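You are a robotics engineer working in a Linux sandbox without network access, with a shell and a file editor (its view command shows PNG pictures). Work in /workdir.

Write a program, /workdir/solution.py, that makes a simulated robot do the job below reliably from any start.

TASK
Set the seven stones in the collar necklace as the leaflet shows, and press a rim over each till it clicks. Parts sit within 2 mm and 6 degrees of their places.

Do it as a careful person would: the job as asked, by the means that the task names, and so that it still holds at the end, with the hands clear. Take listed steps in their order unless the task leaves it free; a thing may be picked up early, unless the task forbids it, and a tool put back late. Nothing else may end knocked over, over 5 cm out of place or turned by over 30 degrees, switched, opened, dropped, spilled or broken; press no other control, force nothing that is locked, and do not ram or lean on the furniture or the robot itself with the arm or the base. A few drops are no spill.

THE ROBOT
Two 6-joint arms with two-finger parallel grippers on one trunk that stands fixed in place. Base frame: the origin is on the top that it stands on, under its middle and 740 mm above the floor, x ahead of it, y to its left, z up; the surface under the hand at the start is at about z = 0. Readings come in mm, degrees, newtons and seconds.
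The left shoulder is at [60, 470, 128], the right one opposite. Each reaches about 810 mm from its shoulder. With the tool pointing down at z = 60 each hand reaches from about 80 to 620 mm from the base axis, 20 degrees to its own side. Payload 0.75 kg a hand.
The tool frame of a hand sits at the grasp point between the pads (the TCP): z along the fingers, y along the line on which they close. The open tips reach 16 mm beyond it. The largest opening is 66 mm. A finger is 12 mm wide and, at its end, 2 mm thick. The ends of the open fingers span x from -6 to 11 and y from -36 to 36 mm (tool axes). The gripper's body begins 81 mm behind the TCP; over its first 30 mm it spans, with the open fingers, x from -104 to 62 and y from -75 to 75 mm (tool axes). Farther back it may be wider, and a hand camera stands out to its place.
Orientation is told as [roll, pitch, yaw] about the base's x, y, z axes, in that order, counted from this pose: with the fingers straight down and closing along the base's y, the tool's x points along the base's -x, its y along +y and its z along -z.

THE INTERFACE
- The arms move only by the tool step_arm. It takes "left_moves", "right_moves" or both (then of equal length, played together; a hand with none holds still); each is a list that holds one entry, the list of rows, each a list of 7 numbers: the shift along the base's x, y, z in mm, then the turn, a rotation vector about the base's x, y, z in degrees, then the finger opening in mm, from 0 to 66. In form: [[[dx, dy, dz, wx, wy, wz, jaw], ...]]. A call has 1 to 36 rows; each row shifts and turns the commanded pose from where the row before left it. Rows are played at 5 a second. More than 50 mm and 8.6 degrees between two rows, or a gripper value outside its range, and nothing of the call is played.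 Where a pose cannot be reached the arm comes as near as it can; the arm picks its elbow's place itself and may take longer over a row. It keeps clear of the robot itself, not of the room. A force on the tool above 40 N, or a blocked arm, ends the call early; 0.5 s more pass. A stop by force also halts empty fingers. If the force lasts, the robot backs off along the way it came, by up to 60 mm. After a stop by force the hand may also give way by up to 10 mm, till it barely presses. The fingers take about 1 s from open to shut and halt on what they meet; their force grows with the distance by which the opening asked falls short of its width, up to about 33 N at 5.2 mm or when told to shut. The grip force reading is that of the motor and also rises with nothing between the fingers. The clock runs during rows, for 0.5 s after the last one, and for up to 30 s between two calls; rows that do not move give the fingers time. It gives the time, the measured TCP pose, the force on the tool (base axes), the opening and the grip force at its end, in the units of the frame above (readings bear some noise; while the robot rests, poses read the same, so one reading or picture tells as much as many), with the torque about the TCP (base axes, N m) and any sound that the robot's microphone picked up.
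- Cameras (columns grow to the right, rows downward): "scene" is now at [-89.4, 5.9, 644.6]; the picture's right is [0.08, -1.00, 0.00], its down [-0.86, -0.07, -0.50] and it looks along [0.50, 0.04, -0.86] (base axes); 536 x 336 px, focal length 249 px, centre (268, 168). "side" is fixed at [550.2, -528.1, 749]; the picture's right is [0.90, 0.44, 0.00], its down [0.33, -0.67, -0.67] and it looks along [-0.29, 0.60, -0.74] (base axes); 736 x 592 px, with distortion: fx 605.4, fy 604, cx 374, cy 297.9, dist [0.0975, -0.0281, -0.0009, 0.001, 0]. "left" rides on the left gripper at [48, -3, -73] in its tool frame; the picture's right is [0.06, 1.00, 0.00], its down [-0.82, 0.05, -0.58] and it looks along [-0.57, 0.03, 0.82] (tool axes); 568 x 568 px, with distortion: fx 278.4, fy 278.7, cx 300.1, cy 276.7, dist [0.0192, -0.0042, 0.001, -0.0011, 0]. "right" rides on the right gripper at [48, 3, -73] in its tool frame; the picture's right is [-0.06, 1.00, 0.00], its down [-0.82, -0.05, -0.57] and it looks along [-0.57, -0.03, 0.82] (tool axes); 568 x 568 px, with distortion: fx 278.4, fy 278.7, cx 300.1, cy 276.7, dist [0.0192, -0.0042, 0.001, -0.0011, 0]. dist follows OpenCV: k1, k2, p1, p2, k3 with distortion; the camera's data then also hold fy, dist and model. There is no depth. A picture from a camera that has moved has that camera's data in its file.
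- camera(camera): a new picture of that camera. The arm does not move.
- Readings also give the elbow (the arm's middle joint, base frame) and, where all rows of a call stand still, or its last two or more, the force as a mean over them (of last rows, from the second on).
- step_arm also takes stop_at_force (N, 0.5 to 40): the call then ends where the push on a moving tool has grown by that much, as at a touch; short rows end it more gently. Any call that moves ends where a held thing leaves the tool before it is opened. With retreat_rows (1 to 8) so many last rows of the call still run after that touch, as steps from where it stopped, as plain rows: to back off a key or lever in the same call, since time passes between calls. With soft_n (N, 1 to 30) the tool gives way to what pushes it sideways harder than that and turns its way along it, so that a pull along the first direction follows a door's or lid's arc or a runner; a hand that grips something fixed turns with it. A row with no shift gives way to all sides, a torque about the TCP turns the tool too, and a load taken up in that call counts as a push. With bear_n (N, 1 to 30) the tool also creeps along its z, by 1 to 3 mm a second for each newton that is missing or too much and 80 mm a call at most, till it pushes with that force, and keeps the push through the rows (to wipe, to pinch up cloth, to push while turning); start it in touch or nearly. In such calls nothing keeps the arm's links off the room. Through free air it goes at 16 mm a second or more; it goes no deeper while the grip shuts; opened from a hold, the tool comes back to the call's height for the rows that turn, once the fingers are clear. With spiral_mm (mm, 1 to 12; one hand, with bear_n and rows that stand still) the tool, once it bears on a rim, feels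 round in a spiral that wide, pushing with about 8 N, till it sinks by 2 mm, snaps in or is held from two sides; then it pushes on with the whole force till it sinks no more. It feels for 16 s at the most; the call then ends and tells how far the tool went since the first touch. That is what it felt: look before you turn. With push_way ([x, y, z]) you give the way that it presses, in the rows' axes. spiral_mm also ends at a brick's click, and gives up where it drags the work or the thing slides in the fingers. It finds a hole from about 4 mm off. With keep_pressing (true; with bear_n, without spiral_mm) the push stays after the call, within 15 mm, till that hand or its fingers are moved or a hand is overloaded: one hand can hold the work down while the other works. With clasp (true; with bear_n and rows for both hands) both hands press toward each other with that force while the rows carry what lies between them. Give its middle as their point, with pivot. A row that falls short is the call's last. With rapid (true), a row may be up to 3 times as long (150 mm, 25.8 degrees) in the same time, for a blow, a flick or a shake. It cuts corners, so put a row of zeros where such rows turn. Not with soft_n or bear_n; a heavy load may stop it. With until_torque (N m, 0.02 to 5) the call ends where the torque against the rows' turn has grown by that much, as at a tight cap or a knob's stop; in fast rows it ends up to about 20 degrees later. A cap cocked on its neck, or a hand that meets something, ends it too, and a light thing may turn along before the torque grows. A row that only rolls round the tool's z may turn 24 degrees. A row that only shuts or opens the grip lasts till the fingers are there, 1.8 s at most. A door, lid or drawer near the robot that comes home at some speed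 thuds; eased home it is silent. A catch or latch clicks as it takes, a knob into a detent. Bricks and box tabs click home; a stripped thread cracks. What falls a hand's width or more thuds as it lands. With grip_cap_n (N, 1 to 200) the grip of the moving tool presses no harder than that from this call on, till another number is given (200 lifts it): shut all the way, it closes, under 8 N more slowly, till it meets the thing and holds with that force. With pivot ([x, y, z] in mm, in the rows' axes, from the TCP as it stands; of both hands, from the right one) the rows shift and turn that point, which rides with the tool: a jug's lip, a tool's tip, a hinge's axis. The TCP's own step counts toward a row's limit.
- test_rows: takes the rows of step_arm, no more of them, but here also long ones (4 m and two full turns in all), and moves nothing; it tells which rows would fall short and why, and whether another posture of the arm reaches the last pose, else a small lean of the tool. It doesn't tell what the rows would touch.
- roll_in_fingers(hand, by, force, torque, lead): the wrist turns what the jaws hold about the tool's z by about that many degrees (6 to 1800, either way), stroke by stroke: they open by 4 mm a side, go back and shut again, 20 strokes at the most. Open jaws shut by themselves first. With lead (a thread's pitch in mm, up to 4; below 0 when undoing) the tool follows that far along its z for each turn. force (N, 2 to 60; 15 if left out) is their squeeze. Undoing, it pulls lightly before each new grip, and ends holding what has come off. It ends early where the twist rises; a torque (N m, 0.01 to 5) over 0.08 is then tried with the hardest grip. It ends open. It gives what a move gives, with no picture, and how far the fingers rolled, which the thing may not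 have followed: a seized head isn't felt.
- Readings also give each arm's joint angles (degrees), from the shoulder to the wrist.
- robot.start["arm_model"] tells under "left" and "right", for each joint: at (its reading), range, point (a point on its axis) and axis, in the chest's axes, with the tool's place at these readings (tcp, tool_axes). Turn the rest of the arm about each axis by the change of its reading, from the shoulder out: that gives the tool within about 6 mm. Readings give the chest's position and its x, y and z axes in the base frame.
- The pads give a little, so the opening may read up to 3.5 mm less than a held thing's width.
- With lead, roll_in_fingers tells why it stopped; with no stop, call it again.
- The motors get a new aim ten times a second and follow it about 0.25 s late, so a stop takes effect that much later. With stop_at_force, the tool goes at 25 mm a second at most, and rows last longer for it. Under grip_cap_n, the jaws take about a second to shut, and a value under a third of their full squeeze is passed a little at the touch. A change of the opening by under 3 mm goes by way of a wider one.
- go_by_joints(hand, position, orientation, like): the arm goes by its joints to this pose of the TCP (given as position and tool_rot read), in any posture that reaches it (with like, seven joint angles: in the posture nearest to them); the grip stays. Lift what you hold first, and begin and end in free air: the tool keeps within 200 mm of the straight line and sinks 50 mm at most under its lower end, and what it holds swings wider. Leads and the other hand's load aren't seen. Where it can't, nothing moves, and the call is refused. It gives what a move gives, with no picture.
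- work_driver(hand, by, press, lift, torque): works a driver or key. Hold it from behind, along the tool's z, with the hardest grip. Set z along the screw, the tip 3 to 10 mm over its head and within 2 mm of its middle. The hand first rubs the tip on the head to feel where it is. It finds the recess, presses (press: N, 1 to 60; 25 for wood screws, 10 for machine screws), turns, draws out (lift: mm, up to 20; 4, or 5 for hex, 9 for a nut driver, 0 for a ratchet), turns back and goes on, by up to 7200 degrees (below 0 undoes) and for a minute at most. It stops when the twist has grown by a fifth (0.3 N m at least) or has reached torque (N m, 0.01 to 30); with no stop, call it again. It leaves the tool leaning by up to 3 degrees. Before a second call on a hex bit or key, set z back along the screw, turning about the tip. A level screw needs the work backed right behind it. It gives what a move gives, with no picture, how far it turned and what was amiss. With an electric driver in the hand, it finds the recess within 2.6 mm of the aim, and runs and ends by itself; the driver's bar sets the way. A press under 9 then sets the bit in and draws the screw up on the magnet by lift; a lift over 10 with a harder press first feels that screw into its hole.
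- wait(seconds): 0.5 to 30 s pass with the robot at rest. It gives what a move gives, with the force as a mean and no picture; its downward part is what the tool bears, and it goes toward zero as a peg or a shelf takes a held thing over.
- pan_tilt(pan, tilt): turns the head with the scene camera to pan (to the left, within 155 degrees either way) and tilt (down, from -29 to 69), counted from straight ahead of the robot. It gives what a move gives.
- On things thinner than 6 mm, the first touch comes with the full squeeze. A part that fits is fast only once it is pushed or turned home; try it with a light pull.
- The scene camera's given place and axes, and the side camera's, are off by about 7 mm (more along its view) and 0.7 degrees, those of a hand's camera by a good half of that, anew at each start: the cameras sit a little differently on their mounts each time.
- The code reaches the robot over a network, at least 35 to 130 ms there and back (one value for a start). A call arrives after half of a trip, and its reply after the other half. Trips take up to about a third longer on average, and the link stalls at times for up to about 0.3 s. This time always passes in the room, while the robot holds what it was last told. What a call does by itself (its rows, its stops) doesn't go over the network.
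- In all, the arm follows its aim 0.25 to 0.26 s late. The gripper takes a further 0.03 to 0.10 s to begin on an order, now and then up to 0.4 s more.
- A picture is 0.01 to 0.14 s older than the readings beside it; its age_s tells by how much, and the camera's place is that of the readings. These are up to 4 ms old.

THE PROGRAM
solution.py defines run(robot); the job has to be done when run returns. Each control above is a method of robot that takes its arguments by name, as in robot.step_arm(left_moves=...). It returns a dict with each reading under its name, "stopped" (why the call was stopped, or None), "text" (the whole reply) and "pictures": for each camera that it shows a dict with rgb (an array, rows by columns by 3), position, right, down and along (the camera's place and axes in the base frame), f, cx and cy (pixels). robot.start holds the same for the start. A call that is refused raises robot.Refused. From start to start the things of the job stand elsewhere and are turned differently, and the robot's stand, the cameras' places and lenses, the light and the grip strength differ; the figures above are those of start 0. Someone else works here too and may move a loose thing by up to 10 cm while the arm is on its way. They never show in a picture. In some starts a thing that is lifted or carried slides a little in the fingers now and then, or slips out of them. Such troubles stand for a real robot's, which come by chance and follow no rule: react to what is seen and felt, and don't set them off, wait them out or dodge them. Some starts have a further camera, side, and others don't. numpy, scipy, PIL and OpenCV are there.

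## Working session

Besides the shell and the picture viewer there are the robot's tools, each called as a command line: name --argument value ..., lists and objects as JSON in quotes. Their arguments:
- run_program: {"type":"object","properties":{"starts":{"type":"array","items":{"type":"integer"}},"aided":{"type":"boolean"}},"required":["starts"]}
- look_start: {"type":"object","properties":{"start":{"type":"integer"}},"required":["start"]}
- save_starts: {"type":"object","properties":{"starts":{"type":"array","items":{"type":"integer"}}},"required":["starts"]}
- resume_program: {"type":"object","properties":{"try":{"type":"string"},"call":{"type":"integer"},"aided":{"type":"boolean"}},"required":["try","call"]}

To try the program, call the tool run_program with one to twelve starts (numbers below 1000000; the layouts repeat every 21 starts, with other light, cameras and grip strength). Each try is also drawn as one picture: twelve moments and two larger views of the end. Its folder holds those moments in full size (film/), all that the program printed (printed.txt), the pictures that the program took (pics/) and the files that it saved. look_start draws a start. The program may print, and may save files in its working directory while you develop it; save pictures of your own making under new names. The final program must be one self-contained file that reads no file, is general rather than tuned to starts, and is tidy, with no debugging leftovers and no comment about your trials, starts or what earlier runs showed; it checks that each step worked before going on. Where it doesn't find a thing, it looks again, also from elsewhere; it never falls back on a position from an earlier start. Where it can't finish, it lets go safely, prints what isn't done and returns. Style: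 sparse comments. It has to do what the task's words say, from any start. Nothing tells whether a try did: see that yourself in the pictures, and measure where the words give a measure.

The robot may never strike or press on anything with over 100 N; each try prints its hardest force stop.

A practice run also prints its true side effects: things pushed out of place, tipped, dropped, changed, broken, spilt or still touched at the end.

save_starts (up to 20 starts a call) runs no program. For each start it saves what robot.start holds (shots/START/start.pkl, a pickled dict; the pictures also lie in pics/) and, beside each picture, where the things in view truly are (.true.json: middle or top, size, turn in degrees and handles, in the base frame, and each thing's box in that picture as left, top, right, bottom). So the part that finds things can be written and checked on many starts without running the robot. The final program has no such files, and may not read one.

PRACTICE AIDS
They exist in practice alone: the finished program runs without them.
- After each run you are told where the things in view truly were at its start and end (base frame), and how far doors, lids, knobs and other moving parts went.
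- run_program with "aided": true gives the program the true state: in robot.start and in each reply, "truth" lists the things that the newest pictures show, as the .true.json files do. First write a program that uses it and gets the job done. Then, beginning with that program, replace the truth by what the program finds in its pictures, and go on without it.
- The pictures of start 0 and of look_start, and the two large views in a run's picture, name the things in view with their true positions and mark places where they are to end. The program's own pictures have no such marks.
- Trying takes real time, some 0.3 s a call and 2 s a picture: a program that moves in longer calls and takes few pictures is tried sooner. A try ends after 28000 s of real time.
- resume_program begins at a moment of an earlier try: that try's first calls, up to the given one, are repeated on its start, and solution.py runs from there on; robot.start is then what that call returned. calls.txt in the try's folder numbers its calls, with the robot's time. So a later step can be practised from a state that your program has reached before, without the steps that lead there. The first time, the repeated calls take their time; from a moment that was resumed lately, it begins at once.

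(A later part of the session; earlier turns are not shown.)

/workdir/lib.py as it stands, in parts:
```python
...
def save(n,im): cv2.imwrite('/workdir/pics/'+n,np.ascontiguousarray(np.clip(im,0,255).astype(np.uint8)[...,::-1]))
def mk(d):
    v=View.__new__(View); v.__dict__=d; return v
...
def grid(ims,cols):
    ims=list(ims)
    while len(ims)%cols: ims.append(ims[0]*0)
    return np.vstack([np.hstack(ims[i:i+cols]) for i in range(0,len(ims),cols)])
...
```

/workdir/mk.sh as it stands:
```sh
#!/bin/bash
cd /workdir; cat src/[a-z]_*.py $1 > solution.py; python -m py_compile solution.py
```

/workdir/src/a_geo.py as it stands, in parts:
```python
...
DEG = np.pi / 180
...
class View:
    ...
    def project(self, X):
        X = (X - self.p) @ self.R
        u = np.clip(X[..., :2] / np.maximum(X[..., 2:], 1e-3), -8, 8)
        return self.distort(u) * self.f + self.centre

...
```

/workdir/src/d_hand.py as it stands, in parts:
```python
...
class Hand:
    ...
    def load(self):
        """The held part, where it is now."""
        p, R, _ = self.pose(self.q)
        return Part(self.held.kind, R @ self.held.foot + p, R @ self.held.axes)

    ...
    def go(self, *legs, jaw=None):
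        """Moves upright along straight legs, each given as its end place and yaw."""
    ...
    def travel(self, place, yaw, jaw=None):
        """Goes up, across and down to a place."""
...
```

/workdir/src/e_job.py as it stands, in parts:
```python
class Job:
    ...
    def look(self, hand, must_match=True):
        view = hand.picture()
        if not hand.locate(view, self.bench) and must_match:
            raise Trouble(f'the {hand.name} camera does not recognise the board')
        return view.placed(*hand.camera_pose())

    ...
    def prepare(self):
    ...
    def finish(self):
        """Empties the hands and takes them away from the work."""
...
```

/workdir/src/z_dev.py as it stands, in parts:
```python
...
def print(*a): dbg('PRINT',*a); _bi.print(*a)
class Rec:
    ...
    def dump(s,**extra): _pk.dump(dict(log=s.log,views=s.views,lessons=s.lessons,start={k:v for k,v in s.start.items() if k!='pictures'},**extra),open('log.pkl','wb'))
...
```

```bash
cd /workdir; cat src/e_job.py; cat src/z_dev.py
```

```text
class Job:
    def __init__(self, robot):
        self.robot, self.bench = robot, Bench()
        self.hands, self.busy = [], set()

    def find_board(self):
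        picture = self.robot.start['pictures']['scene']
        for pan, tilt in ((0, 55), (20, 50), (-20, 50), (0, 40), (0, 65), (0, 55)):
            score, origin, yaw = locate_board(View(picture))
            if score > .6:
                return origin, yaw
            self.robot.pan_tilt(pan=pan, tilt=tilt)
            picture = self.robot.camera(camera='scene')['pictures']['scene']
        raise Trouble('the work board is not in sight')

    def park(self, hand):
        hand.travel(np.array([-70, 285 * hand.side, 175.]), 0, jaw=66)
        self.busy.discard(hand)

    def use(self, hand):
        for other in self.busy - {hand}:
            self.park(other)
        self.busy.add(hand)

    def look(self, hand, must_match=True):
        view = hand.picture()
        if not hand.locate(view, self.bench) and must_match:
            raise Trouble(f'the {hand.name} camera does not recognise the board')
        return view.placed(*hand.camera_pose())

    def look_from(self, hand, x, y, z, yaw, must_match=False):
        """The place and the yaw in degrees are those for the left hand; the right one mirrors them."""
        self.use(hand)
        hand.travel(np.array([x, y * hand.side, z], float), yaw * DEG * hand.side, jaw=66)
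        return self.look(hand, must_match)

    def calibrate(self, hand):
        for x, y, yaw in ((-50, 40, 0), (-70, 70, -15), (-60, 100, -30), (-80, 50, 0)):
            y += max(0, hand.distance(np.array([x, (y - 30) * hand.side, 0])) - REACH + 15)
            try:
                hand.balance_colours(self.look_from(hand, x, y, 170, yaw, True))
                self.look_from(hand, x + 5, y - 30, 95, yaw, True)
                if hand.find_fingers():
                    return
            except Trouble as trouble:
                print(trouble)
        raise Trouble(f'the {hand.name} hand cannot be calibrated')

    def prepare(self):
        origin, yaw = self.find_board()
        self.hands = [Hand(self.robot, name, origin, yaw) for name in ('left', 'right')]
        self.busy = set(self.hands)
        feet = [np.zeros(3)] + [hand.chain.points[0] * (1, 1, 0) for hand in self.hands]
        self.bench.robot_feet = (feet - origin) @ turn(UP * yaw)
        for hand in reversed(self.hands):
            self.calibrate(hand)
            self.park(hand)
            self.bench.survey(self.look(hand, False))
        for kind in reversed(RADIUS):
            self.search(kind)

    def search(self, kind, height=175):
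        """Looks round from place after place until all loose parts of this kind are known."""
        hands = self.hands[::-1 if is_rim(kind) else 1]
        for x, y, yaw in LOOKOUTS:
            for hand in hands:
                if self.bench.lacks(kind):
                    self.bench.survey(self.look_from(hand, x, y, height, yaw))
        if self.bench.lacks(kind):
            x, y = np.clip(self.bench.let_go_at[:2], (-70, -70), (-30, 70))
            hand = min(hands, key=lambda hand: hand.distance(np.array([x, y, 0])))
            self.bench.survey_collar(self.look_from(hand, x, y * hand.side, 90, -90), kind)

    def grasp_for(self, hand, part, yaws=None):
        """The fingertips' place and the yaw that leave the most room round a part."""
        opening, best = 2 * part.radius + 9, (-np.inf,)
        ahead = -part.foot[:2] / max(norm(part.foot[:2]), 120)
        for yaw in yaws or np.arange(-165, 91, 15) * DEG * hand.side:
            R = upright(yaw)
            tips = part.foot + 3 * part.axes[:, 2] - 1.3 * UP
            under = self.bench.height(gripper_points(opening - 6)[:12] @ R.T + tips).max()
            lift = np.clip(under + .7 - tips[2], 0, 1.5)
            merit = (self.bench.room(tips + UP * lift, R, opening) - lift - 15 * abs(R[:, 1] @ part.axes[:, 2])
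                     - 1.5 * R[:2, 0] @ ahead - .7 * np.sin(yaw * hand.side))
            best = max(best, (merit, yaw, tips + UP * lift), key=lambda choice: choice[0])
        return best[2], best[1]

    def sight(self, hand, part, spread):
        seen, quality = self.bench.measure(self.look(hand, False), part.kind, part.foot, spread)
        if quality < .3:
            raise Trouble(f'the {part.kind} is no longer where it was')
        return seen

    def pick(self, hand, part):
        self.use(hand)
        bench, kind, width = self.bench, part.kind, 2 * part.radius
        bench.loose.remove(part)
        tips, yaw = self.grasp_for(hand, part)
        hand.travel(tips + UP * 24, yaw, jaw=width + 9)
        part = self.sight(hand, part, 2.5)
        tips, best_yaw = self.grasp_for(hand, part)
        if part.tilt > LEVEL or bench.room(tips, upright(yaw), width + 9) < 2:
            yaw = best_yaw
        if norm((tips - hand.tips)[:2]) > 3 or abs(yaw - hand.yaw) > 10 * DEG:
            hand.go((tips + UP * 18, yaw))
            part = self.sight(hand, part, 1.5)
        tips = self.grasp_for(hand, part, [yaw])[0]
        hand.go((tips + UP * .5, yaw))
        self.close_on(hand, part, tips)

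    def close_on(self, hand, part, tips):
        """Grips a part; anew and lower if the fingers ride up on it."""
        width, tolerance = 2 * part.radius, 1.1 if is_rim(part.kind) else .7
        for lower in (0, .6, 1.2):
            if lower:
                hand.release()
            hand.settle(tips - UP * lower, 1., tolerance)
            hand.grip(width + 6, width + 2, width - 2, width - 6, 0, 0, 0)
            if abs(hand.opening - width + 1.4) > 1.6:
                raise Trouble(f'the fingers did not close on a {part.kind}')
            if hand.tips[2] < tips[2] + 2.6 * tolerance:
                break
        hand.hold(part)

    def check_load(self, hand, view):
        """Refines where the part sits between the fingers."""
        load = hand.load()
        seen, share = load.fitted(view, 1.2)
        shift = hand.tool.T @ (seen.foot - load.foot)
        if share < .3 or norm(shift) > 3:
            raise Trouble(f'the {load.kind} has shifted in the fingers')
        hand.held.foot[0] += .55 * shift[0]

    def put_down(self, hand):
        """Lays the held part on a free, level place that both hands reach."""
        load, bench = hand.load(), self.bench
        p, R = bench.block_pose()
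        spots = [R @ (np.r_[COLLAR_MIDDLE, 0] + r * way) + p for r in (0, 16, 32) for way in compass(12)]
        spots += [np.array([BOARD[0] - 38, y, 0.]) for y in range(-120, 121, 20)]
        spots = [np.r_[spot[:2], bench.height(spot)] for spot in spots]
        spot = min(spots, key=lambda spot: max(other.distance(spot) for other in self.hands) + 60 * (spot[2] == 0)
                   + sum(20 * max(0, 55 - norm((part.foot - spot)[:2])) for part in bench.loose))
        rise = load.radius * np.sin(load.tilt)
        yaw = -90 * DEG * hand.side if spot[2] else 0
        hand.travel(spot + UP * (rise + hand.held.foot[2] + 10), yaw)
        self.look(hand, False)
        hand.lower(spot[2] + rise)
        bench.loose.append(Part(load.kind, np.r_[hand.load().foot[:2], spot[2]]))
        hand.release()
        bench.touch_block()

    def insert(self, hand, i):
        """Puts the held stone into its cup, or presses the held rim over its stone."""
        bench, kind = self.bench, hand.held.kind
        yaw = -90 * DEG * hand.side - CUP_ANGLES[i] + bench.block[2]

        def hover():
            mouth = np.r_[bench.seat(i, kind)[:2], CUP_WALL]
            return mouth + hand.glide() * (5 if is_rim(kind) else 3) - hand.tool @ hand.held.foot

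        hand.travel(bench.seat(i, kind) + UP * 20 - upright(yaw) @ hand.held.foot, yaw)
        self.check_load(hand, self.look(hand))
        hand.go((hover(), yaw))
        self.look(hand)
        hand.settle(hover(), .5, 2., hand.glide())
        bench.touch_block()
        hand.lower(bench.seat(i, kind)[2])
        if is_rim(kind):
            for force in (2, 5, 9):
                if not hand.clicked:
                    hand.press(force)
            if not hand.clicked:
                raise Trouble(f'the {kind} did not click')
        bench.filled[i] += 1
        hand.release()
        hand.go((hand.tips + UP * 20, yaw))
        if not (hand.clicked if is_rim(kind) else bench.shows_stone(self.look(hand, False), i, 1.5)):
            bench.filled[i] -= 1
            bench.loose.append(bench.resting(kind, bench.seat(i, kind)))
            raise Trouble(f'the {kind} does not sit in its place')

    def step(self, i, kind):
        """Takes a part one move nearer to its place; far parts are handed over by way of a spot in the middle."""
        part = min(self.bench.known(kind), key=lambda part: (self.bench.missed(part) // 2, norm(part.foot[:2])))
        seat = self.bench.seat(i, kind)
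        near = min(self.hands, key=lambda hand: hand.distance(part.foot))
        best = min(self.hands, key=lambda hand: max(hand.distance(part.foot), hand.distance(seat)))
        direct = max(best.distance(part.foot), best.distance(seat)) < max(REACH, near.distance(part.foot) + 40)
        hand = best if direct else near
        if self.attempt(self.pick, hand, part):
            action = (self.insert, hand, i) if direct and hand.load().tilt < LEVEL else (self.put_down, hand)
            if self.attempt(*action):
                return
            self.bench.let_go_at = hand.tips
        else:
            self.bench.misses.append(part.foot)
        if not any(self.attempt(self.recover, hand, i) for _ in range(3)):
            raise Trouble(f'the {hand.name} hand does not get clear')

    def recover(self, hand, i):
        """Gets the hand clear, takes a new look at things and lays down what it still holds."""
        if hand.anchored:
            self.bench.filled[i] += 1
        if hand.anchored or hand.jaw == 0 and not hand.held:
            hand.release()
        self.bench.touch_block(4)
        hand.travel(np.r_[hand.tips[:2], 100], hand.yaw)
        if hand.held:
            self.look(hand, False)
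            self.put_down(hand)
        else:
            hand.travel(np.r_[hand.tips[:2], 140], hand.yaw, jaw=66)
            self.bench.survey(self.look(hand, False))

    def inspect_stones(self):
        """A cup counts as empty again if neither hand's camera sees its stone."""
        doubtful = range(len(CUPS))
        for hand in sorted(self.hands, key=lambda hand: hand not in self.busy):
            if doubtful:
                view = self.look_from(hand, -60, 30, 130, 0)
                doubtful = [i for i in doubtful if not self.bench.shows_stone(view, i, 2.5)]
        for i in doubtful:
            self.bench.filled[i] = 0

    def work(self):
        self.prepare()
        tries = Counter()
        while self.bench.to_do():
            task = i, kind = self.bench.to_do()[0]
            tries[task] += 1
            if tries[task] > 12:
                raise Trouble(f'the {kind} for cup {i + 1} cannot be found or set')
            self.search(kind, 175 if tries[task] % 2 else 135)
            if task in self.bench.to_do() and self.bench.known(kind):
                self.step(i, kind)
            if not is_rim(kind) and all(self.bench.filled):
                self.inspect_stones()

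    def finish(self):
        """Empties the hands and takes them away from the work."""
        for hand in list(self.busy):
            if hand.held and not hand.anchored:
                self.attempt(self.put_down, hand)
            if hand.jaw == 0:
                self.attempt(hand.release)
            if not self.attempt(self.park, hand):
                self.attempt(self.park, hand)

    def attempt(self, action, *arguments):
        try:
            action(*arguments)
            return True
        except (Trouble, self.robot.Refused, np.linalg.LinAlgError) as trouble:
            print(trouble)
            return False


def run(robot):
    job = Job(robot)
    job.attempt(job.work)
    job.finish()
    left = [f'{kind} at cup {i + 1}' for i, kind in job.bench.to_do()]
    print('Not done (cups counted from the left): ' + ', '.join(left) if left else 'All stones and rims are set.')


import pickle as _pk, time as _time, traceback as _tb, builtins as _bi, sys as _sys
np.set_printoptions(precision=2,suppress=True,linewidth=200)
DROP=0
_out=open('dev.txt','w',buffering=1)
def dbg(*a): _bi.print(*a,file=_out)
def print(*a): dbg('PRINT',*a); _bi.print(*a)
class Rec:
    def __init__(s,robot):
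        s.r=robot; s.start=robot.start; s.Refused=robot.Refused; s.n=0; s.log=[]; s.truth=robot.start.get('truth'); s.last=robot.start; s.views=[]; s.lessons=[]; s.pics=0
        s.rng=np.random.default_rng(int(abs(sum(robot.start['left_position']))*1000))
    def __getattr__(s,k):
        f=getattr(s.r,k)
        def g(**a):
            s.n+=1; r=f(**a); s.pics+=k=='camera'
            if r.get('truth'): s.truth=r['truth']
            if 't' in r: s.last=r
            rr=dict(r); rr['pictures']={c:{x:y for x,y in p.items() if x!='rgb'} for c,p in (r.get('pictures') or {}).items()}
            s.log.append((s.n,k,a,rr))
            if k=='step_arm':
                for line in r.get('text','').splitlines():
                    if not line.startswith(('left_','right_','left joints','right joints','chest','head ','t:','stops so')): dbg('   TEXT',s.n,line[:250])
            return r
        return g
    def dump(s,**extra): _pk.dump(dict(log=s.log,views=s.views,lessons=s.lessons,start={k:v for k,v in s.start.items() if k!='pictures'},**extra),open('log.pkl','wb'))
def _wrap(cls,name):
    def deco(g):
        f=getattr(cls,name); setattr(cls,name,lambda self,*a,**k:g(f,self,*a,**k))
    return deco
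_M=[None]; _tag=['']; _R=[None]; _J=[None]
@_wrap(Match,'__init__')
def _(f,s,*a,**k):
    f(s,*a,**k)
    if len(s.shift)==9: _M[0]=s
@_wrap(Hand,'locate')
def _(f,h,view,bench):
    before=h.tips; ok=f(h,view,bench); r=h.robot; m=_M[0]
    dbg(f'  {r.n} look {h.name[0]}','' if ok else 'LOST','tips',h.tips,'yaw %.0f'%(h.yaw/DEG),'lean',h.tool[:2,2]/DEG,'corr',h.tips-before,m.hits,'%.2f'%m.share,'blk',bench.block*[1,1,1/DEG],'op',h.opening)
    r.views.append((r.n,h.name,_tag[0],*h.camera_pose(),h.gain.copy(),h.tips,h.tool,h.opening,h.load().__dict__ if h.held else None,bench.block.copy(),list(bench.filled),[p.__dict__ for p in bench.loose]))
    return ok
@_wrap(Hand,'follow')
def _(f,h,path,jaw=None,learn=True):
    goal=h.pose(path[-1])[0]; d=norm(goal-h.tips); q0=h.q.copy(); n=h.robot.n; f(h,path,jaw,learn); r=h.robot
    if r.n==n: return
    dbg(f'    {r.n} move {h.name[0]} {_sys._getframe(2).f_code.co_name} d={d:.1f} miss',h.tips-goal,'F',r.last[h.name+'_ft_force'],'reach %.0f'%h.distance(goal),'' if learn else 'contact')
    r.lessons.append((r.n,h.name,q0,path[-1],h.q.copy(),learn))
@_wrap(Hand,'play')
def _(f,h,aims,jaws=None):
    r=h.robot
    if DROP and h.held and jaws is None and not h.clicked:
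        hit=np.flatnonzero(r.rng.random(len(aims))<DROP)
        if len(hit) and len(aims)>12 and 2<hit[0]<len(aims)-4:
            k=hit[0]; aims=list(aims[:k+3]); aims+=[aims[-1]]*9; jaws=[0]*k+[h.opening+5]*3; jaws+=[0]*(len(aims)-len(jaws))
            held,h.held=h.held,None; f(h,aims,jaws)
            dbg(f'{r.n} INJECTED DROP {held.kind} tips',h.tips,'op',h.opening)
            if h.opening>2*held.radius-5: h.held=held; raise Trouble('injected: caught again')
            raise Trouble('injected drop')
    return f(h,aims,jaws)
@_wrap(Hand,'press')
def _(f,h,force):
    z=h.tips; f(h,force); dbg(f'    {h.robot.n} PRESS',force,h.tips-z,h.robot.log[-2][3][h.name+'_ft_force'])
@_wrap(Hand,'find_fingers')
def _(f,h):
    ok=f(h); dbg('  fingers',ok,h.lens_from_tips-h.lens+h.TIPS,'gain',h.gain); return ok
@_wrap(Hand,'release')
def _(f,h):
    dbg('  release at',h.load().foot if h.held else None,'tips',h.tips); f(h)
@_wrap(Hand,'hold')
def _(f,h,part):
    f(h,part); dbg('  hold',part.kind,part.foot,'tilt %.0f'%(part.tilt/DEG),'offset',h.held.foot,'op',h.opening,_truth(part))
def _work(t):
    B=next((t for T in [_R[0].start['truth']]+[l[3].get('truth') or [] for l in _R[0].log] for t in T if 'block' in t['name']),dict(centre=(0,0)))
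    return np.r_[np.subtract(t['centre'][:2],B['centre'][:2]),t['foot_top_z'][0]]
def _sv(f,b,view,*a,**k):
    f(b,view,*a,**k); dbg('  survey',a,b.filled,[(p.kind[:6],*p.foot.round().astype(int).tolist(),int(p.tilt/DEG)) for p in b.loose])
    r=_R[0]
    if r.truth:
        T=[(t['name'][:6],_work(t),t['tilt']) for t in r.truth if 'cabo' in t['name'] or 'rim' in t['name']]
        dbg('  truth unknown',[(n,*p.round().astype(int).tolist(),a) for n,p,a in T if a>3 or all(norm((p-q.foot)[:2])>4 for q in b.loose) and all(norm((p-b.seat(i,'lapis'))[:2])>3 or b.filled[i]<=(n in('small ','medium','large ')) for i in range(7))])
_wrap(Bench,'survey')(_sv); _wrap(Bench,'survey_collar')(_sv)
@_wrap(Part,'fitted')
def _(f,p,view,spread):
    r=f(p,view,spread); who=_sys._getframe(2).f_code.co_name
    if who!='measure': dbg('  fit',who,_tag[0],p.kind,'shift',r[0].foot-p.foot,'share %.2f'%r[1],_truth(p))
    return r
def _truth(p):
    r=_R[0]
    if not r.truth: return ''
    c=[(_work(t),t['tilt']) for t in r.truth if t['name'].replace(' bezel','').startswith(p.kind)]
    if not c: return ''
    c=min(c,key=lambda c:norm(c[0]-p.foot)); return f'truth-model {c[0]-p.foot} tilt {c[1]}'
for _n in('pick','insert','put_down','recover','search','calibrate','inspect_stones'):
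    @_wrap(Job,_n)
    def _(f,j,*a,_n=_n):
        r=j.robot; _tag[0]=_n; _J[0]=j
        if _n!='search': dbg(f'{r.n} t={r.last["t"]:.0f} {_n.upper()}',*[getattr(x,'name',None) or (f'{x.kind} {x.foot}' if isinstance(x,Part) else x) for x in a],j.bench.seat(a[1],a[0].held.kind) if _n=='insert' else '')
        return f(j,*a)
_run=run
def run(robot):
    _R[0]=robot=Rec(robot); t=_time.time()
    try: _run(robot)
    except Exception: print(_tb.format_exc())
    finally: robot.dump(); print('END calls',robot.n,'pics',robot.pics,'sim %.0f'%robot.last['t'],'real %.0f'%(_time.time()-t),'cpu %.0f'%_time.process_time())
```

```bash
cd /workdir; ls runs | tail -40; ls runs/017_start73 runs/017_start73/film; cat lib.py; cat t57.py
```

```text
014_start36
014_start37
014_start38
014_start39
015_start30
015_start42
015_start43
015_start44
015_start45
015_start46
015_start47
015_start48
015_start49
015_start50
015_start51
015_start52
016_start53
016_start54
016_start55
016_start56
016_start57
016_start58
016_start59
016_start60
016_start61
016_start63
016_start64
016_start66
017_start53
017_start58
017_start61
017_start65
017_start67
017_start68
017_start69
017_start70
017_start71
017_start72
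017_start73
017_start74
runs/017_start73:
calls.txt
dev.txt
film
film.png
log.pkl
pics
printed.txt
solution.py

runs/017_start73/film:
00_0s.png
01_82s.png
02_142s.png
03_288s.png
04_568s.png
05_892s.png
06_1101s.png
07_1519s.png
08_2088s.png
09_2719s.png
10_3020s.png
11_3357s.png
import pickle,json,time,glob
import os
exec(''.join(open(f).read() for f in sorted(glob.glob('/workdir/src/[a-y]_*.py'))))
np.set_printoptions(precision=2,suppress=True,linewidth=200)
def save(n,im): cv2.imwrite('/workdir/pics/'+n,np.ascontiguousarray(np.clip(im,0,255).astype(np.uint8)[...,::-1]))
def mk(d):
    v=View.__new__(View); v.__dict__=d; return v
def short(n): return n.replace(' cabochon','').replace(' bezel','')
def grid(ims,cols):
    ims=list(ims)
    while len(ims)%cols: ims.append(ims[0]*0)
    return np.vstack([np.hstack(ims[i:i+cols]) for i in range(0,len(ims),cols)])
def loadrun(run):
    D=pickle.load(open(f'/workdir/runs/{run}/log.pkl','rb'))
    files=sorted((f for f in glob.glob(f'/workdir/runs/{run}/pics/*.png') if not os.path.basename(f).startswith('000')),key=lambda f:int(os.path.basename(f).split('_')[0]))
    cams=[(n,r) for n,k,a,r in D['log'] if r.get('pictures')]
    assert len(files)==len(cams),(len(files),len(cams))
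    D['file']={n:f for (n,r),f in zip(cams,files)}; D['reply']={n:r for n,k,a,r in D['log']}
    return D
def viewof(D,rec):
    n,h,tag,p,R,gain,tips,tool,opening=rec[:9]
    pic=dict(D['reply'][n]['pictures'][h]); pic['rgb']=cv2.imread(D['file'][n])[...,::-1]
    v=View(pic); v.rgb*=gain
    v=v.placed(p,R)
    return v.without(s@tool.T+tips for s in finger_solids(opening)) if h!='scene' else v
def zoom(v,X,half=70,s=3,pts=(),text='',gamma=.8):
    c=np.round(v.project(np.array(X,float))).astype(int)
    im=np.pad(v.rgb,((400,400),(400,400),(0,0)))[c[1]+400-half:c[1]+400+half,c[0]+400-half:c[0]+400+half]
    im=cv2.resize(255*(np.clip(im,0,255)/255)**gamma,None,fx=s,fy=s,interpolation=cv2.INTER_CUBIC)
    im=np.ascontiguousarray(np.clip(im,0,255).astype(np.uint8))
    for uv,col in pts:
        for u in uv: cv2.circle(im,tuple(np.int32((u-c+half+.5)*s*8-4)),9,col,-1,cv2.LINE_AA,3)
    im=np.ascontiguousarray(im[::-1,::-1]); cv2.putText(im,text,(3,14),0,.45,(255,255,0),1,cv2.LINE_AA); return im
from lib import *
import re,sys
for run in sorted(glob.glob('runs/016*')):
    D=pickle.load(open(run+'/log.pkl','rb')); L=open(run+'/dev.txt').read().splitlines()
    B=next(t for T in [D['start']['truth']]+[l[3].get('truth') or [] for l in D['log']] for t in T if 'block' in t['name'])
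    for l in L:
        m=re.match(r'(\d+) INJECTED DROP (.*?) tips \[(.*?)\] op (\S+)',l)
        if not m: continue
        n=int(m[1]); tips=np.array(m[3].split(),float)
        after=[r['truth'] for k,_,_,r in D['log'] if n<k<n+8 and r.get('truth')]
        c=[t for T in after for t in T if t['name'].replace(' bezel','').startswith(m[2])]
        W=lambda t:np.r_[np.subtract(t['centre'][:2],B['centre'][:2]),t['foot_top_z'][0]]
        c=[t for t in c if t['tilt']>3 or all(norm(W(t)[:2]-q)>3 for q in [(-35,-275),(-35,-229),(-35,-183),(-35,-137),(55,-144),(55,-268)])]
        t=min(c,key=lambda t:norm(W(t)[:2]-tips[:2])) if c else None
        print(run[9:],n,m[2],tips.round(),'->',*( (W(t),'tilt',t['tilt']) if t else ('?',)))
```

View /workdir/start0/pics/000_side.png

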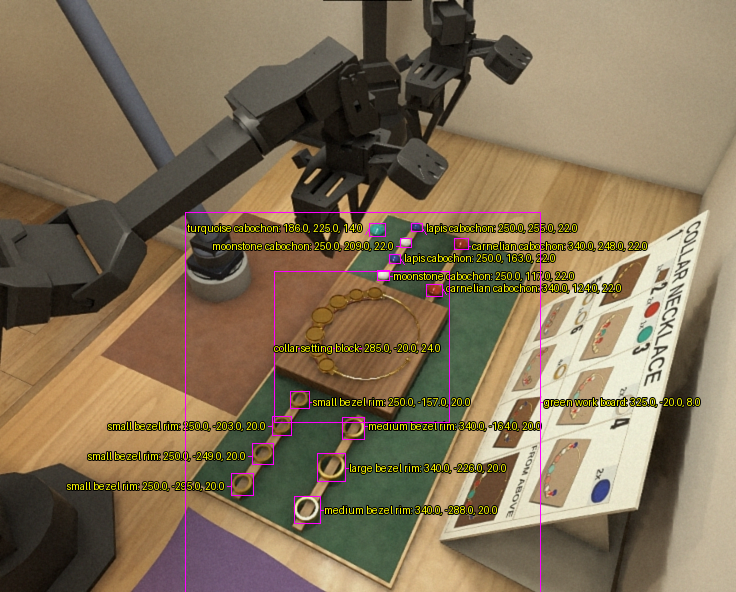

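View /workdir/runs/017_start73/film/11_3357s.png

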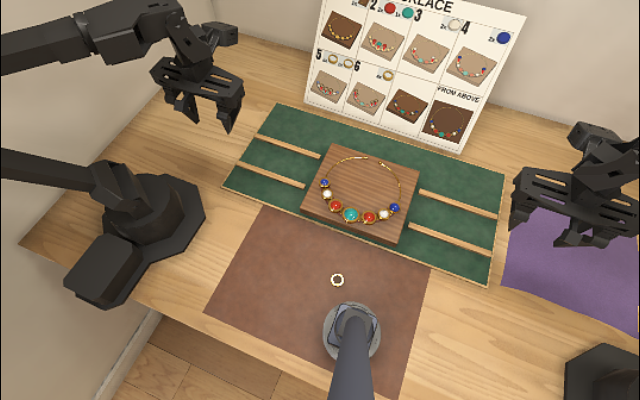

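```bash
cd /workdir; grep -n "PUT_DOWN\|PRINT\|INSERT\|PICK\|truth unknown" runs/017_start73/dev.txt | head -70; echo; grep -n "PUT_DOWN\|PRINT\|INSERT\|PICK\|TEXT" runs/017_start70/dev.txt | head -30
```

```text
11:  truth unknown [('turquo', 53, 345, 0, 0), ('carnel', 55, 268, 16, 0), ('carnel', 55, 144, 16, 0), ('moonst', -35, 229, 16, 0), ('moonst', -35, 137, 16, 0), ('lapis ', -35, 183, 16, 0), ('lapis ', -35, 275, 16, 0), ('medium', 55, -144, 16, 0)]
21:  truth unknown [('carnel', 55, 144, 16, 0), ('medium', 55, -144, 16, 0)]
25:  truth unknown [('carnel', 55, 144, 16, 0)]
30:  truth unknown []
31:26 t=46 PICK left turquoise [ 52.84 345.11   0.  ] 
40:34 t=64 INSERT left 3 [-74.18   0.03  37.8 ]
53:44 t=82 PICK left carnelian [ 55.53 144.11  16.2 ] 
59:49 t=94 INSERT left 2 [-66.09  36.47  37.8 ]
70:57 t=107 PICK left carnelian [ 55.27 268.15  16.2 ] 
76:62 t=119 INSERT left 4 [-66.05 -35.98  37.8 ]
89:72 t=138 PICK left moonstone [-34.96 136.86  16.2 ] 
94:76 t=147 INSERT left 1 [-47.25  62.63  37.8 ]
106:85 t=162 PICK left moonstone [-35.07 229.22  16.2 ] 
113:91 t=175 INSERT left 5 [-46.92 -62.31  37.8 ]
126:101 t=193 PICK left lapis [-35.25 183.23  16.2 ] 
132:106 t=204 INSERT left 0 [-22.29  78.99  37.8 ]
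146:117 t=224 PICK left lapis [-35.17 275.08  16.2 ] 
152:122 t=236 INSERT left 6 [-22.56 -78.68  37.8 ]
177:136 t=262 PICK right large rim [  54.68 -206.29   16.2 ] 
186:144 t=280 PUT_DOWN right 
191:148 t=293 PICK left large rim [-141.3   -83.74    0.  ] 
200:156 t=312 INSERT left 3 [-73.41   0.43  37.3 ]
212:165 t=331 PICK right medium rim [  54.82 -144.21   16.2 ] 
219:171 t=350 PUT_DOWN right 
224:175 t=362 PICK left medium rim [-141.95  -85.1     0.  ] 
234:184 t=383 INSERT left 2 [-65.45  36.11  37.3 ]
245:192 t=402 PICK right medium rim [  54.66 -268.06   16.2 ] 
251:197 t=420 INSERT right 4 [-65.92 -36.99  37.3 ]
266:211 t=444 PICK left small rim [ -35.32 -137.26   16.2 ] 
274:218 t=465 INSERT left 1 [-47.31  61.42  37.3 ]
287:230 t=492 PICK right small rim [ -35.5  -183.14   16.2 ] 
294:236 t=511 INSERT right 5 [-47.74 -62.84  37.3 ]
307:247 t=530 PICK right small rim [ -35.43 -228.96   16.2 ] 
312:251 t=540 PUT_DOWN right 
317:255 t=551 PICK left small rim [-143.98  -84.4     0.  ] 
321:PRINT the small rim is no longer where it was
327:  truth unknown [('small ', -201, -23, 0, 0)]
332:  truth unknown [('small ', -201, -23, 0, 0)]
337:  truth unknown [('small ', -201, -23, 0, 0)]
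342:  truth unknown [('small ', -201, -23, 0, 0)]
347:  truth unknown [('small ', -201, -23, 0, 0)]
352:  truth unknown [('small ', -201, -23, 0, 0)]
357:  truth unknown [('small ', -201, -23, 0, 0)]
362:  truth unknown [('small ', -201, -23, 0, 0)]
367:  truth unknown [('small ', -201, -23, 0, 0)]
372:  truth unknown [('small ', -201, -23, 0, 0)]
377:  truth unknown [('small ', -201, -23, 0, 0)]
382:  truth unknown [('small ', -201, -23, 0, 0)]
387:  truth unknown [('small ', -201, -23, 0, 0)]
391:  truth unknown [('small ', -201, -23, 0, 0)]
392:299 t=712 PICK left small rim [-22.96 -77.46  40.66] 
399:PRINT the fingers did not close on a small rim
406:  truth unknown [('small ', -201, -23, 0, 0)]
411:  truth unknown [('small ', -201, -23, 0, 0)]
416:  truth unknown [('small ', -201, -23, 0, 0)]
421:  truth unknown [('small ', -201, -23, 0, 0)]
426:  truth unknown [('small ', -201, -23, 0, 0)]
431:  truth unknown [('small ', -201, -23, 0, 0)]
436:  truth unknown [('small ', -201, -23, 0, 0)]
441:  truth unknown [('small ', -201, -23, 0, 0)]
446:  truth unknown [('small ', -201, -23, 0, 0)]
451:  truth unknown [('small ', -201, -23, 0, 0)]
456:  truth unknown [('small ', -201, -23, 0, 0)]
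461:  truth unknown [('small ', -201, -23, 0, 0)]
466:  truth unknown [('small ', -201, -23, 0, 0)]
470:  truth unknown [('small ', -201, -23, 0, 0)]
471:348 t=873 PICK left small rim [-23.09 -78.29  40.52] 
478:PRINT the fingers did not close on a small rim
485:  truth unknown [('small ', -201, -23, 0, 0)]
490:  truth unknown [('small ', -201, -23, 0, 0)]

31:26 t=47 PICK left turquoise [-132.91  137.28    0.  ] 
39:33 t=62 INSERT left 3 [-74.02   0.26  37.8 ]
40:   TEXT 34 stopped in row 13 (left hand): the held thing left the tool; the commanded pose is now the measured one
41:PRINT the turquoise slipped out of the fingers
49:38 t=72 PICK left turquoise [-176.24   72.59    0.  ] 
61:49 t=94 INSERT left 3 [-73.82   0.04  37.8 ]
74:59 t=111 PICK left carnelian [ 55.46 144.1   16.2 ] 
79:63 t=121 INSERT left 2 [-65.6   36.57  37.8 ]
91:72 t=136 PICK left carnelian [ 55.42 268.12  16.2 ] 
98:78 t=149 PUT_DOWN left 
103:82 t=159 PICK right carnelian [-15.94  18.63  32.5 ] 
114:92 t=183 INSERT right 4 [-66.32 -36.55  37.8 ]
129:104 t=204 PICK left moonstone [-34.8  136.97  16.2 ] 
135:109 t=221 INSERT left 1 [-47.28  62.41  37.8 ]
148:119 t=239 PICK left moonstone [-34.88 229.18  16.2 ] 
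154:124 t=250 PUT_DOWN left 
159:128 t=261 PICK right moonstone [-17.19  16.71  32.5 ] 
171:139 t=286 INSERT right 5 [-47.25 -62.57  37.8 ]
185:150 t=306 PICK left lapis [-35.12 183.27  16.2 ] 
192:156 t=326 INSERT left 0 [-22.14  78.87  37.8 ]
204:165 t=341 PICK left lapis [-35.14 275.18  16.2 ] 
210:170 t=353 PUT_DOWN left 
216:175 t=365 PICK right lapis [-16.34  19.61  32.5 ] 
222:180 t=380 INSERT right 6 [-22.31 -79.1   37.8 ]
243:191 t=404 PICK right large rim [  54.86 -205.99   16.2 ] 
249:196 t=418 INSERT right 3 [-74.09   0.03  37.3 ]
262:PRINT the large rim did not click
266:212 t=444 PUT_DOWN right 
271:216 t=453 PICK right large rim [-16.27  13.6   32.5 ] 
276:220 t=460 INSERT right 3 [-73.9    0.23  37.3 ]
```

```bash
cd /workdir; ls runs | sed 's/_.*//' | sort | uniq -c; grep -l "left the tool" runs/*/dev.txt runs/*/printed.txt 2>/dev/null; grep -n "left the tool\|has shifted" runs/0{0,1}*/dev.txt | grep -v "^runs/016\|^runs/015" | head -40; python - <<'E'
import pickle
s=pickle.load(open('shots/0/start.pkl','rb')) if __import__('os').path.exists('shots/0/start.pkl') else None
import glob
if s is None: s=pickle.load(open(glob.glob('shots/*/start.pkl')[0],'rb'))
import numpy as np
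for k,v in s['arm_model']['left'].items(): print(k,v)
E
```

```text
      1 002
      1 003
      2 004
      3 005
      1 006
      1 007
      1 008
      1 009
      1 010
      4 011
     12 012
     12 013
     12 014
     12 015
     12 016
     12 017
runs/013_start15/dev.txt
runs/013_start25/dev.txt
runs/014_start39/dev.txt
runs/015_start44/dev.txt
runs/016_start57/dev.txt
runs/016_start59/dev.txt
runs/017_start70/dev.txt
runs/012_start4/printed.txt
runs/013_start15/printed.txt
runs/013_start25/printed.txt
runs/014_start39/printed.txt
runs/016_start59/printed.txt
runs/013_start15/dev.txt:284:   TEXT 226 stopped in row 5 (left hand): the held thing left the tool; the commanded pose is now the measured one
runs/013_start15/dev.txt:285:PRINT the left arm was stopped: stopped in row 5 (left hand): the held thing left the tool; the commanded pose is now the measured one
runs/013_start25/dev.txt:91:   TEXT 76 stopped in row 7 (right hand): the held thing left the tool; the commanded pose is now the measured one
runs/013_start25/dev.txt:92:PRINT the right arm was stopped: stopped in row 7 (right hand): the held thing left the tool; the commanded pose is now the measured one
runs/014_start39/dev.txt:332:   TEXT 242 stopped in row 6 (left hand): the held thing left the tool; the commanded pose is now the measured one
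runs/014_start39/dev.txt:333:PRINT the left arm was stopped: stopped in row 6 (left hand): the held thing left the tool; the commanded pose is now the measured one
runs/017_start70/dev.txt:40:   TEXT 34 stopped in row 13 (left hand): the held thing left the tool; the commanded pose is now the measured one
at [49.32, 0.89, 0.0, 81.32, 0.01, 98.42, 49.23]
range [[-175.0, 175.0], [-104.0, 70.0], [0.0, 0.0], [2.0, 178.0], [-175.0, 175.0], [-105.0, 126.0], [-175.0, 175.0]]
point [[60.0, 470.0, -48.0], [60.0, 470.0, 0.0], [60.0, 470.0, 0.0], [101.8, 421.3, 299.1], [231.0, 271.1, 326.2], [295.6, 195.9, 339.8], [294.8, 196.8, 235.0]]
axis [[0.0, 0.0, -1.0], [0.7584, 0.6518, 0.0], [0.0, 0.0, 0.0], [0.7584, 0.6518, 0.0], [-0.6458, 0.7514, -0.1356], [0.7584, 0.6518, -0.0002], [0.0073, -0.0082, 0.9999]]
slides [False, False, False, False, False, False, False]
tcp [294.2, 197.5, 140.0]
tool_axes [[-1.0, 0.0009, 0.0065], [0.0009, 1.0, 0.0082], [-0.0065, 0.0082, -0.9999]]grep: runs/00*/dev.txt: No such file or directory
```

```bash
cd /workdir; sed -n 28,75p runs/017_start70/dev.txt; timeout 500 python t57.py
```

```text
  26 look l  tips [-69.29 200.17 172.38] yaw 0 lean [0.   0.16] corr [-0.08  0.36 -0.11] 549 0.90 blk [-0.04  0.09 -0.03] op 66.0
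  survey () [0, 0, 0, 0, 0, 0, 0] [('moonst', -35, 229, 16, 0), ('moonst', -35, 137, 16, 0), ('lapis', -35, 275, 16, 0), ('lapis', -35, 183, 16, 0), ('turquo', -133, 137, 0, 0), ('small ', -35, -275, 16, 0), ('small ', -35, -229, 16, 0), ('carnel', 55, 268, 16, 0), ('carnel', 55, 144, 16, 0), ('small ', -35, -183, 16, 0), ('small ', -35, -137, 16, 0), ('medium', 55, -144, 16, 0), ('medium', 55, -268, 16, 0), ('large ', 55, -206, 16, 0)]
  truth unknown []
26 t=47 PICK left turquoise [-132.91  137.28    0.  ] 
    27 move l go d=171.8 miss [-0.95 -0.57 -0.45] F [1.2, -4.4, -0.9] reach 381 
  28 look l  tips [-126.85  140.96   25.01] yaw -60 lean [ 0.03 -0.23] corr [ 6.97  3.47 -0.16] 532 0.64 blk [-0.03  0.16 -0.03] op 38.9
    29 move l go d=8.8 miss [1.75 0.13 0.38] F [-0.2, 1.4, -3.9] reach 382 
  30 look l  tips [-130.77  137.58   20.02] yaw -60 lean [-0.04 -0.24] corr [ 0.12 -0.22 -0.39] 506 0.60 blk [-0.02  0.21 -0.03] op 38.9
    31 move l go d=17.9 miss [ 1.86 -0.02  0.55] F [2.0, -4.8, -0.1] reach 382 
    32 move l nudge d=2.1 miss [ 0.39 -0.46  0.78] F [1.8, -4.6, -0.6] reach 382 
  hold turquoise [-132.45  136.84    0.  ] tilt 0 offset [0.85 0.   2.68] op 28.3 truth-model [-0.55  0.16  0.  ] tilt 0
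33 t=62 INSERT left 3 [-74.02   0.26  37.8 ]
   TEXT 34 stopped in row 13 (left hand): the held thing left the tool; the commanded pose is now the measured one
PRINT the turquoise slipped out of the fingers
34 t=65 RECOVER left 3 
  release at None tips [-98.07  58.05  55.16]
    36 move l go d=44.7 miss [ 1.33 -1.85 18.81] F [1.8, -2.4, -2.1] reach 466 
    37 move l go d=21.2 miss [ 0.6  -1.   12.87] F [-0.8, 3.2, -3.4] reach 468 
  38 look l  tips [-96.29  55.65 152.88] yaw -76 lean [ 0.63 -1.39] corr [ 0.4  -1.46  0.18] 794 0.86 blk [-0.01 -0.29 -0.01] op 66.0
  survey () [0, 0, 0, 0, 0, 0, 0] [('moonst', -35, 137, 16, 0), ('turquo', -176, 73, 0, 0), ('moonst', -35, 229, 16, 0), ('lapis', -35, 275, 16, 0), ('lapis', -35, 183, 16, 0), ('small ', -35, -275, 16, 0), ('small ', -35, -229, 16, 0), ('carnel', 55, 268, 16, 0), ('carnel', 55, 144, 16, 0), ('small ', -35, -183, 16, 0), ('small ', -35, -137, 16, 0), ('medium', 55, -144, 16, 0), ('medium', 55, -268, 16, 0), ('large ', 55, -206, 16, 0)]
  truth unknown [('turquo', -174, 74, 0, 180)]
38 t=72 PICK left turquoise [-176.24   72.59    0.  ] 
    39 move l go d=151.2 miss [1.07 1.53 8.86] F [-0.4, 1.5, -2.6] reach 430 
  40 look l  tips [-175.21   73.61   33.92] yaw -45 lean [ 1.46 -0.04] corr [ 0.33 -0.83 -0.41] 404 0.61 blk [ 0.12 -0.1  -0.06] op 38.9
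    41 move l go d=15.4 miss [1.27 0.71 7.2 ] F [2.0, -2.0, -0.1] reach 432 
  42 look l  tips [-168.06   72.63   26.82] yaw -45 lean [ 1.3  -0.18] corr [ 0.08  0.02 -0.03] 389 0.61 blk [ 0.18 -0.09 -0.1 ] op 38.9
    43 move l go d=24.7 miss [-0.63  2.05  4.39] F [-0.7, -5.6, -0.5] reach 432 
    44 move l nudge d=5.3 miss [0.46 0.08 4.59] F [0.8, -3.1, -1.5] reach 432 
    45 move l nudge d=4.6 miss [ 0.94 -0.35  4.29] F [0.2, 1.9, -0.2] reach 432 
    46 move l go d=4.4 miss [-1.08  0.88  1.69] F [-0.8, 3.6, -2.5] reach 432 
    47 move l nudge d=2.2 miss [0.66 0.01 1.38] F [0.2, -1.4, -1.5] reach 432 
    48 move l nudge d=1.5 miss [1.1  1.04 1.09] F [1.4, 0.3, -2.1] reach 432 
  hold turquoise [-169.6    72.07    0.  ] tilt 0 offset [0.67 0.   2.98] op 28.6 truth-model [-2.4   3.93  0.  ] tilt 179
49 t=94 INSERT left 3 [-73.82   0.04  37.8 ]
    50 move l go d=132.7 miss [-0.28 -0.45 -2.94] F [1.4, -2.9, -0.1] reach 531 
  51 look l  tips [-73.51  -0.03  57.87] yaw -90 lean [-1.06  0.27] corr [ 0.15  0.85 -0.17] 282 0.68 blk [ 0.2  -0.11 -0.07] op 28.6
  fit check_load insert turquoise shift [0.16 1.37 0.  ] share 0.51 truth-model [-0.43  3.35 -0.9 ] tilt 178
    52 move l go d=11.7 miss [ 0.64  0.88 -3.24] F [0.7, 0.5, -1.5] reach 533 
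  53 look l  tips [-72.8   -0.87  42.82] yaw -90 lean [-0.89  0.35] corr [-0.17  0.   -0.03] 256 0.65 blk [ 0.21 -0.12 -0.07] op 28.6
    54 move l nudge d=3.7 miss [ 0.42 -1.11 -0.5 ] F [2.8, -6.5, 0.3] reach 533 
    55 move l nudge d=1.3 miss [-0.31  0.56  0.3 ] F [-2.8, 6.9, -1.2] reach 533 
    56 move l nudge d=6.3 miss [-0.27 -0.21  1.6 ] F [1.6, -7.4, 1.5] reach 531 contact
  release at [-74.71   0.85  38.62] tips [-74.6   -0.6   41.58]
    58 move l go d=20.0 miss [ 0.95  0.07 -5.72] F [2.8, -3.7, -2.6] reach 531 
  59 look l  tips [-73.78  -0.34  55.78] yaw -90 lean [-0.44  0.55] corr [0.17 0.07 0.17] 303 0.68 blk [ 0.12  0.01 -0.04] op 37.0
  fit shows_stone insert turquoise shift [0.14 0.12 0.  ] share 0.58 truth-model [-1.12  3.95  0.2 ] tilt 180
59 t=111 PICK left carnelian [ 55.46 144.1   16.2 ] 
    60 move l go d=194.3 miss [ 0.17  1.91 -1.09] F [-1.0, 2.4, -1.9] reach 479 
start54 83 moonstone [-38. 117.  66.] -> [-85. 150.   8.] tilt 0
start54 176 medium rim [ -3. -28.  47.] -> [ -3. -29.  32.] tilt 0
start55 45 carnelian [-66.  37.  60.] -> [-59.  43.  41.] tilt 0
start55 127 moonstone [-45. -44.  68.] -> [-8. 56. 28.] tilt 159
start55 168 lapis [ -5. -27.  45.] -> [ 12. -28.  32.] tilt 180
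start55 672 small rim [-12. -14.  62.] -> [ -6. -28.  32.] tilt 0
start55 826 small rim [-49. -64.  54.] -> [-42. -56.  40.] tilt 8
start55 1141 small rim [ -1. -23.  39.] -> [ -1. -22.  32.] tilt 0
start56 36 turquoise [-8. 30. 68.] -> [-16. 155.   4.] tilt 168
start56 50 turquoise [-73.   1.  60.] -> [-71.   4.  38.] tilt 180
start56 158 moonstone [-18.  21.  62.] -> [-17.  17.  32.] tilt 0
start56 169 moonstone [-37.  46.  64.] -> [-22.  26.  32.] tilt 0
start57 107 lapis [-23.  78.  66.] -> [ 12. 137.   8.] tilt 180
start57 229 small rim [-37. -92.  63.] -> [ -36. -136.   16.] tilt 180
start57 239 small rim [ -36. -127.   64.] -> [ -36. -136.   16.] tilt 180
start57 694 small rim [ -34. -222.   66.] -> [-48.  62.  38.] tilt 0
start57 994 small rim [-79.   2.  64.] -> [-130.  -23.    0.] tilt 180
start57 1226 small rim [-130.  -62.   62.] -> [-139.  -76.    0.] tilt 180
start57 1275 small rim [-46.  49.  64.] -> [-47.  61.  38.] tilt 0
start59 157 large rim [-74.  -2.  60.] -> [-61.  -5.  32.] tilt 31
start60 111 moonstone [-43.  67.  66.] -> [-47.  62.  38.] tilt 0
start63 204 small rim [-45.  44.  66.] -> [-26. -26.  32.] tilt 180
start63 254 small rim [-48.  62.  58.] -> [-51.  64.  36.] tilt 156
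start63 333 small rim [-47.  64.  58.] -> [-47.  63.  41.] tilt 180
start63 390 small rim [-142.   18.   66.] -> [-142.   18.    0.] tilt 180
start63 416 small rim [-100.   38.   82.] -> [-118.   69.    0.] tilt 0
start63 464 small rim [ -72. -145.   66.] -> [ -74. -201.    8.] tilt 180
start63 486 small rim [-22.  79.  65.] -> [-33.  75.  44.] tilt 170
start63 602 small rim [-140.   19.   67.] -> [-132.   24.    0.] tilt 180
start63 613 small rim [-38.  72.  66.] -> [-47.  63.  38.] tilt 0
start63 689 small rim [-143.   19.   67.] -> [-136.   20.    0.] tilt 180
start64 125 lapis [-20.   2.  46.] -> [-15.   2.  32.] tilt 0
start64 170 medium rim [ -5. -53.  66.] -> [  12. -126.    8.] tilt 180
start64 181 medium rim [-66.  36.  68.] -> [-39. -17.  32.] tilt 180
start64 356 medium rim [-21.  -0.  60.] -> [-39.  13.  32.] tilt 180
start64 391 medium rim [-36.  11.  65.] -> [-23.  -1.  32.] tilt 180
start66 74 carnelian [-143.  -78.   67.] -> [-122.  -49.    0.] tilt 0
start66 225 medium rim [-67.  33.  66.] -> [-113.   36.   -1.] tilt 158
start66 297 medium rim [-107.  -26.   65.] -> [-125.  -51.    0.] tilt 180
start66 332 medium rim [-96.  -9.  66.] -> [-118.  -37.   -1.] tilt 163
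```

```bash
cd /workdir; cp -r src src_v3; cat > x4.py <<'E'


def _geometry(robot):
    job = Job(robot); _J[0]=job
    job.prepare()
    left, right = job.hands
    shots=[]
    for yaw, jaw in ((0,30),(90,30),(0,66)):
        right.travel(np.array([-60,-130,110.]), yaw*DEG*-1, jaw=jaw); job.look(right, False)
        for z in (150,):
            left.travel(np.array([-70,130,z*1.]), -90*DEG, jaw=66); v=job.look(left, False)
            shots.append((v.__dict__, right.tips, right.tool))
            left.go((np.array([-70,130,100.]), -90*DEG)); v=job.look(left, False)
            shots.append((v.__dict__, right.tips, right.tool))
    _pk.dump(shots, open('shots.pkl','wb'))
    job.busy=set(job.hands); job.finish()
_run=_geometry
E
./mk.sh x4.py
```

```text
(no output)
```

run_program --starts '[0]' --aided true

```text
start 0: the program ran to its end; ended at 88 s after 46 calls; force stops 0; side effects: none; picture: runs/018_start0/film.png
truly, at the start (base frame, mm): turquoise cabochon middle [186.0, 225.0, 14.0], turned -118.0 degrees; carnelian cabochon middle [340.0, 248.0, 22.0], turned 127.0 degrees; carnelian cabochon middle [340.0, 124.0, 22.0], turned 164.0 degrees; moonstone cabochon middle [250.0, 209.0, 22.0], turned -159.0 degrees; moonstone cabochon middle [250.0, 117.0, 22.0], turned -122.0 degrees; lapis cabochon middle [250.0, 163.0, 22.0], turned -85.0 degrees; lapis cabochon middle [250.0, 255.0, 22.0], turned -48.0 degrees; large bezel rim middle [340.0, -226.0, 20.0], turned 90.0 degrees; medium bezel rim middle [340.0, -164.0, 20.0], turned 90.0 degrees; medium bezel rim middle [340.0, -288.0, 20.0], turned 90.0 degrees; small bezel rim middle [250.0, -295.0, 20.0], turned 90.0 degrees; small bezel rim middle [250.0, -249.0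, 20.0], turned 90.0 degrees; small bezel rim middle [250.0, -203.0, 20.0], turned 90.0 degrees; small bezel rim middle [250.0, -157.0, 20.0], turned 90.0 degrees; collar setting block middle [285.0, -20.0, 24.0], turned -90.0 degrees; green work board middle [325.0, -20.0, 8.0], turned -90.0 degrees
truly, at the end (base frame, mm): turquoise cabochon middle [186.0, 225.0, 14.0], turned -118.0 degrees; carnelian cabochon middle [340.0, 248.0, 22.0], turned 127.0 degrees; carnelian cabochon middle [340.0, 124.0, 22.0], turned 164.0 degrees; moonstone cabochon middle [250.0, 209.0, 22.0], turned -159.0 degrees; moonstone cabochon middle [250.0, 117.0, 22.0], turned -122.0 degrees; lapis cabochon middle [250.0, 163.0, 22.0], turned -85.0 degrees; lapis cabochon middle [250.0, 255.0, 22.0], turned -48.0 degrees; large bezel rim middle [340.0, -226.0, 20.0], turned 90.0 degrees; medium bezel rim middle [340.0, -164.0, 20.0], turned 90.0 degrees; medium bezel rim middle [340.0, -288.0, 20.0], turned 90.0 degrees; small bezel rim middle [250.0, -295.0, 20.0], turned 90.0 degrees; small bezel rim middle [250.0, -249.0, 20.0], turned 90.0 degrees; small bezel rim middle [250.0, -203.0, 20.0], turned 90.0 degrees; small bezel rim middle [250.0, -157.0, 20.0], turned 90.0 degrees; purple cloth middle [327.0, -473.0, 0.0], its own corners [[199.0, -343.0, 1.0], [195.0, -592.0, 1.0], [447.0, -599.0, 1.0], [451.0, -350.0, 2.0]], 100% lying open; collar setting block middle [285.0, -20.0, 24.0], turned -90.0 degrees
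END calls 46 pics 21 sim 88 real 106 cpu 12
```

```bash
cd /workdir; cat > t58.py <<'E'
from lib import *
S=pickle.load(open('runs/018_start0/shots.pkl','rb'))
ims=[]
for d,tips,tool in (S[0],S[1],S[3],S[5]):
    v=mk(d)
    im=255*(np.clip(v.rgb,0,255)/255)**.55
    im=np.ascontiguousarray(cv2.resize(im,None,fx=2,fy=2,interpolation=cv2.INTER_CUBIC).clip(0,255).astype(np.uint8))
    for x in range(-140,101,20):
        for h in range(0,201,20):
            u=v.project(tool@np.array([x,0,-h])+tips)*2+.5
            cv2.circle(im,tuple(np.int32(u)),3 if x%100==0 or h%100==0 else 1,(255,0,0) if x==0 or h==100 else (255,255,0),-1)
    ims.append(im[:520,200:1000])
save('g1.png',grid(ims,2))
E
python t58.py
```

```text
(no output)
```

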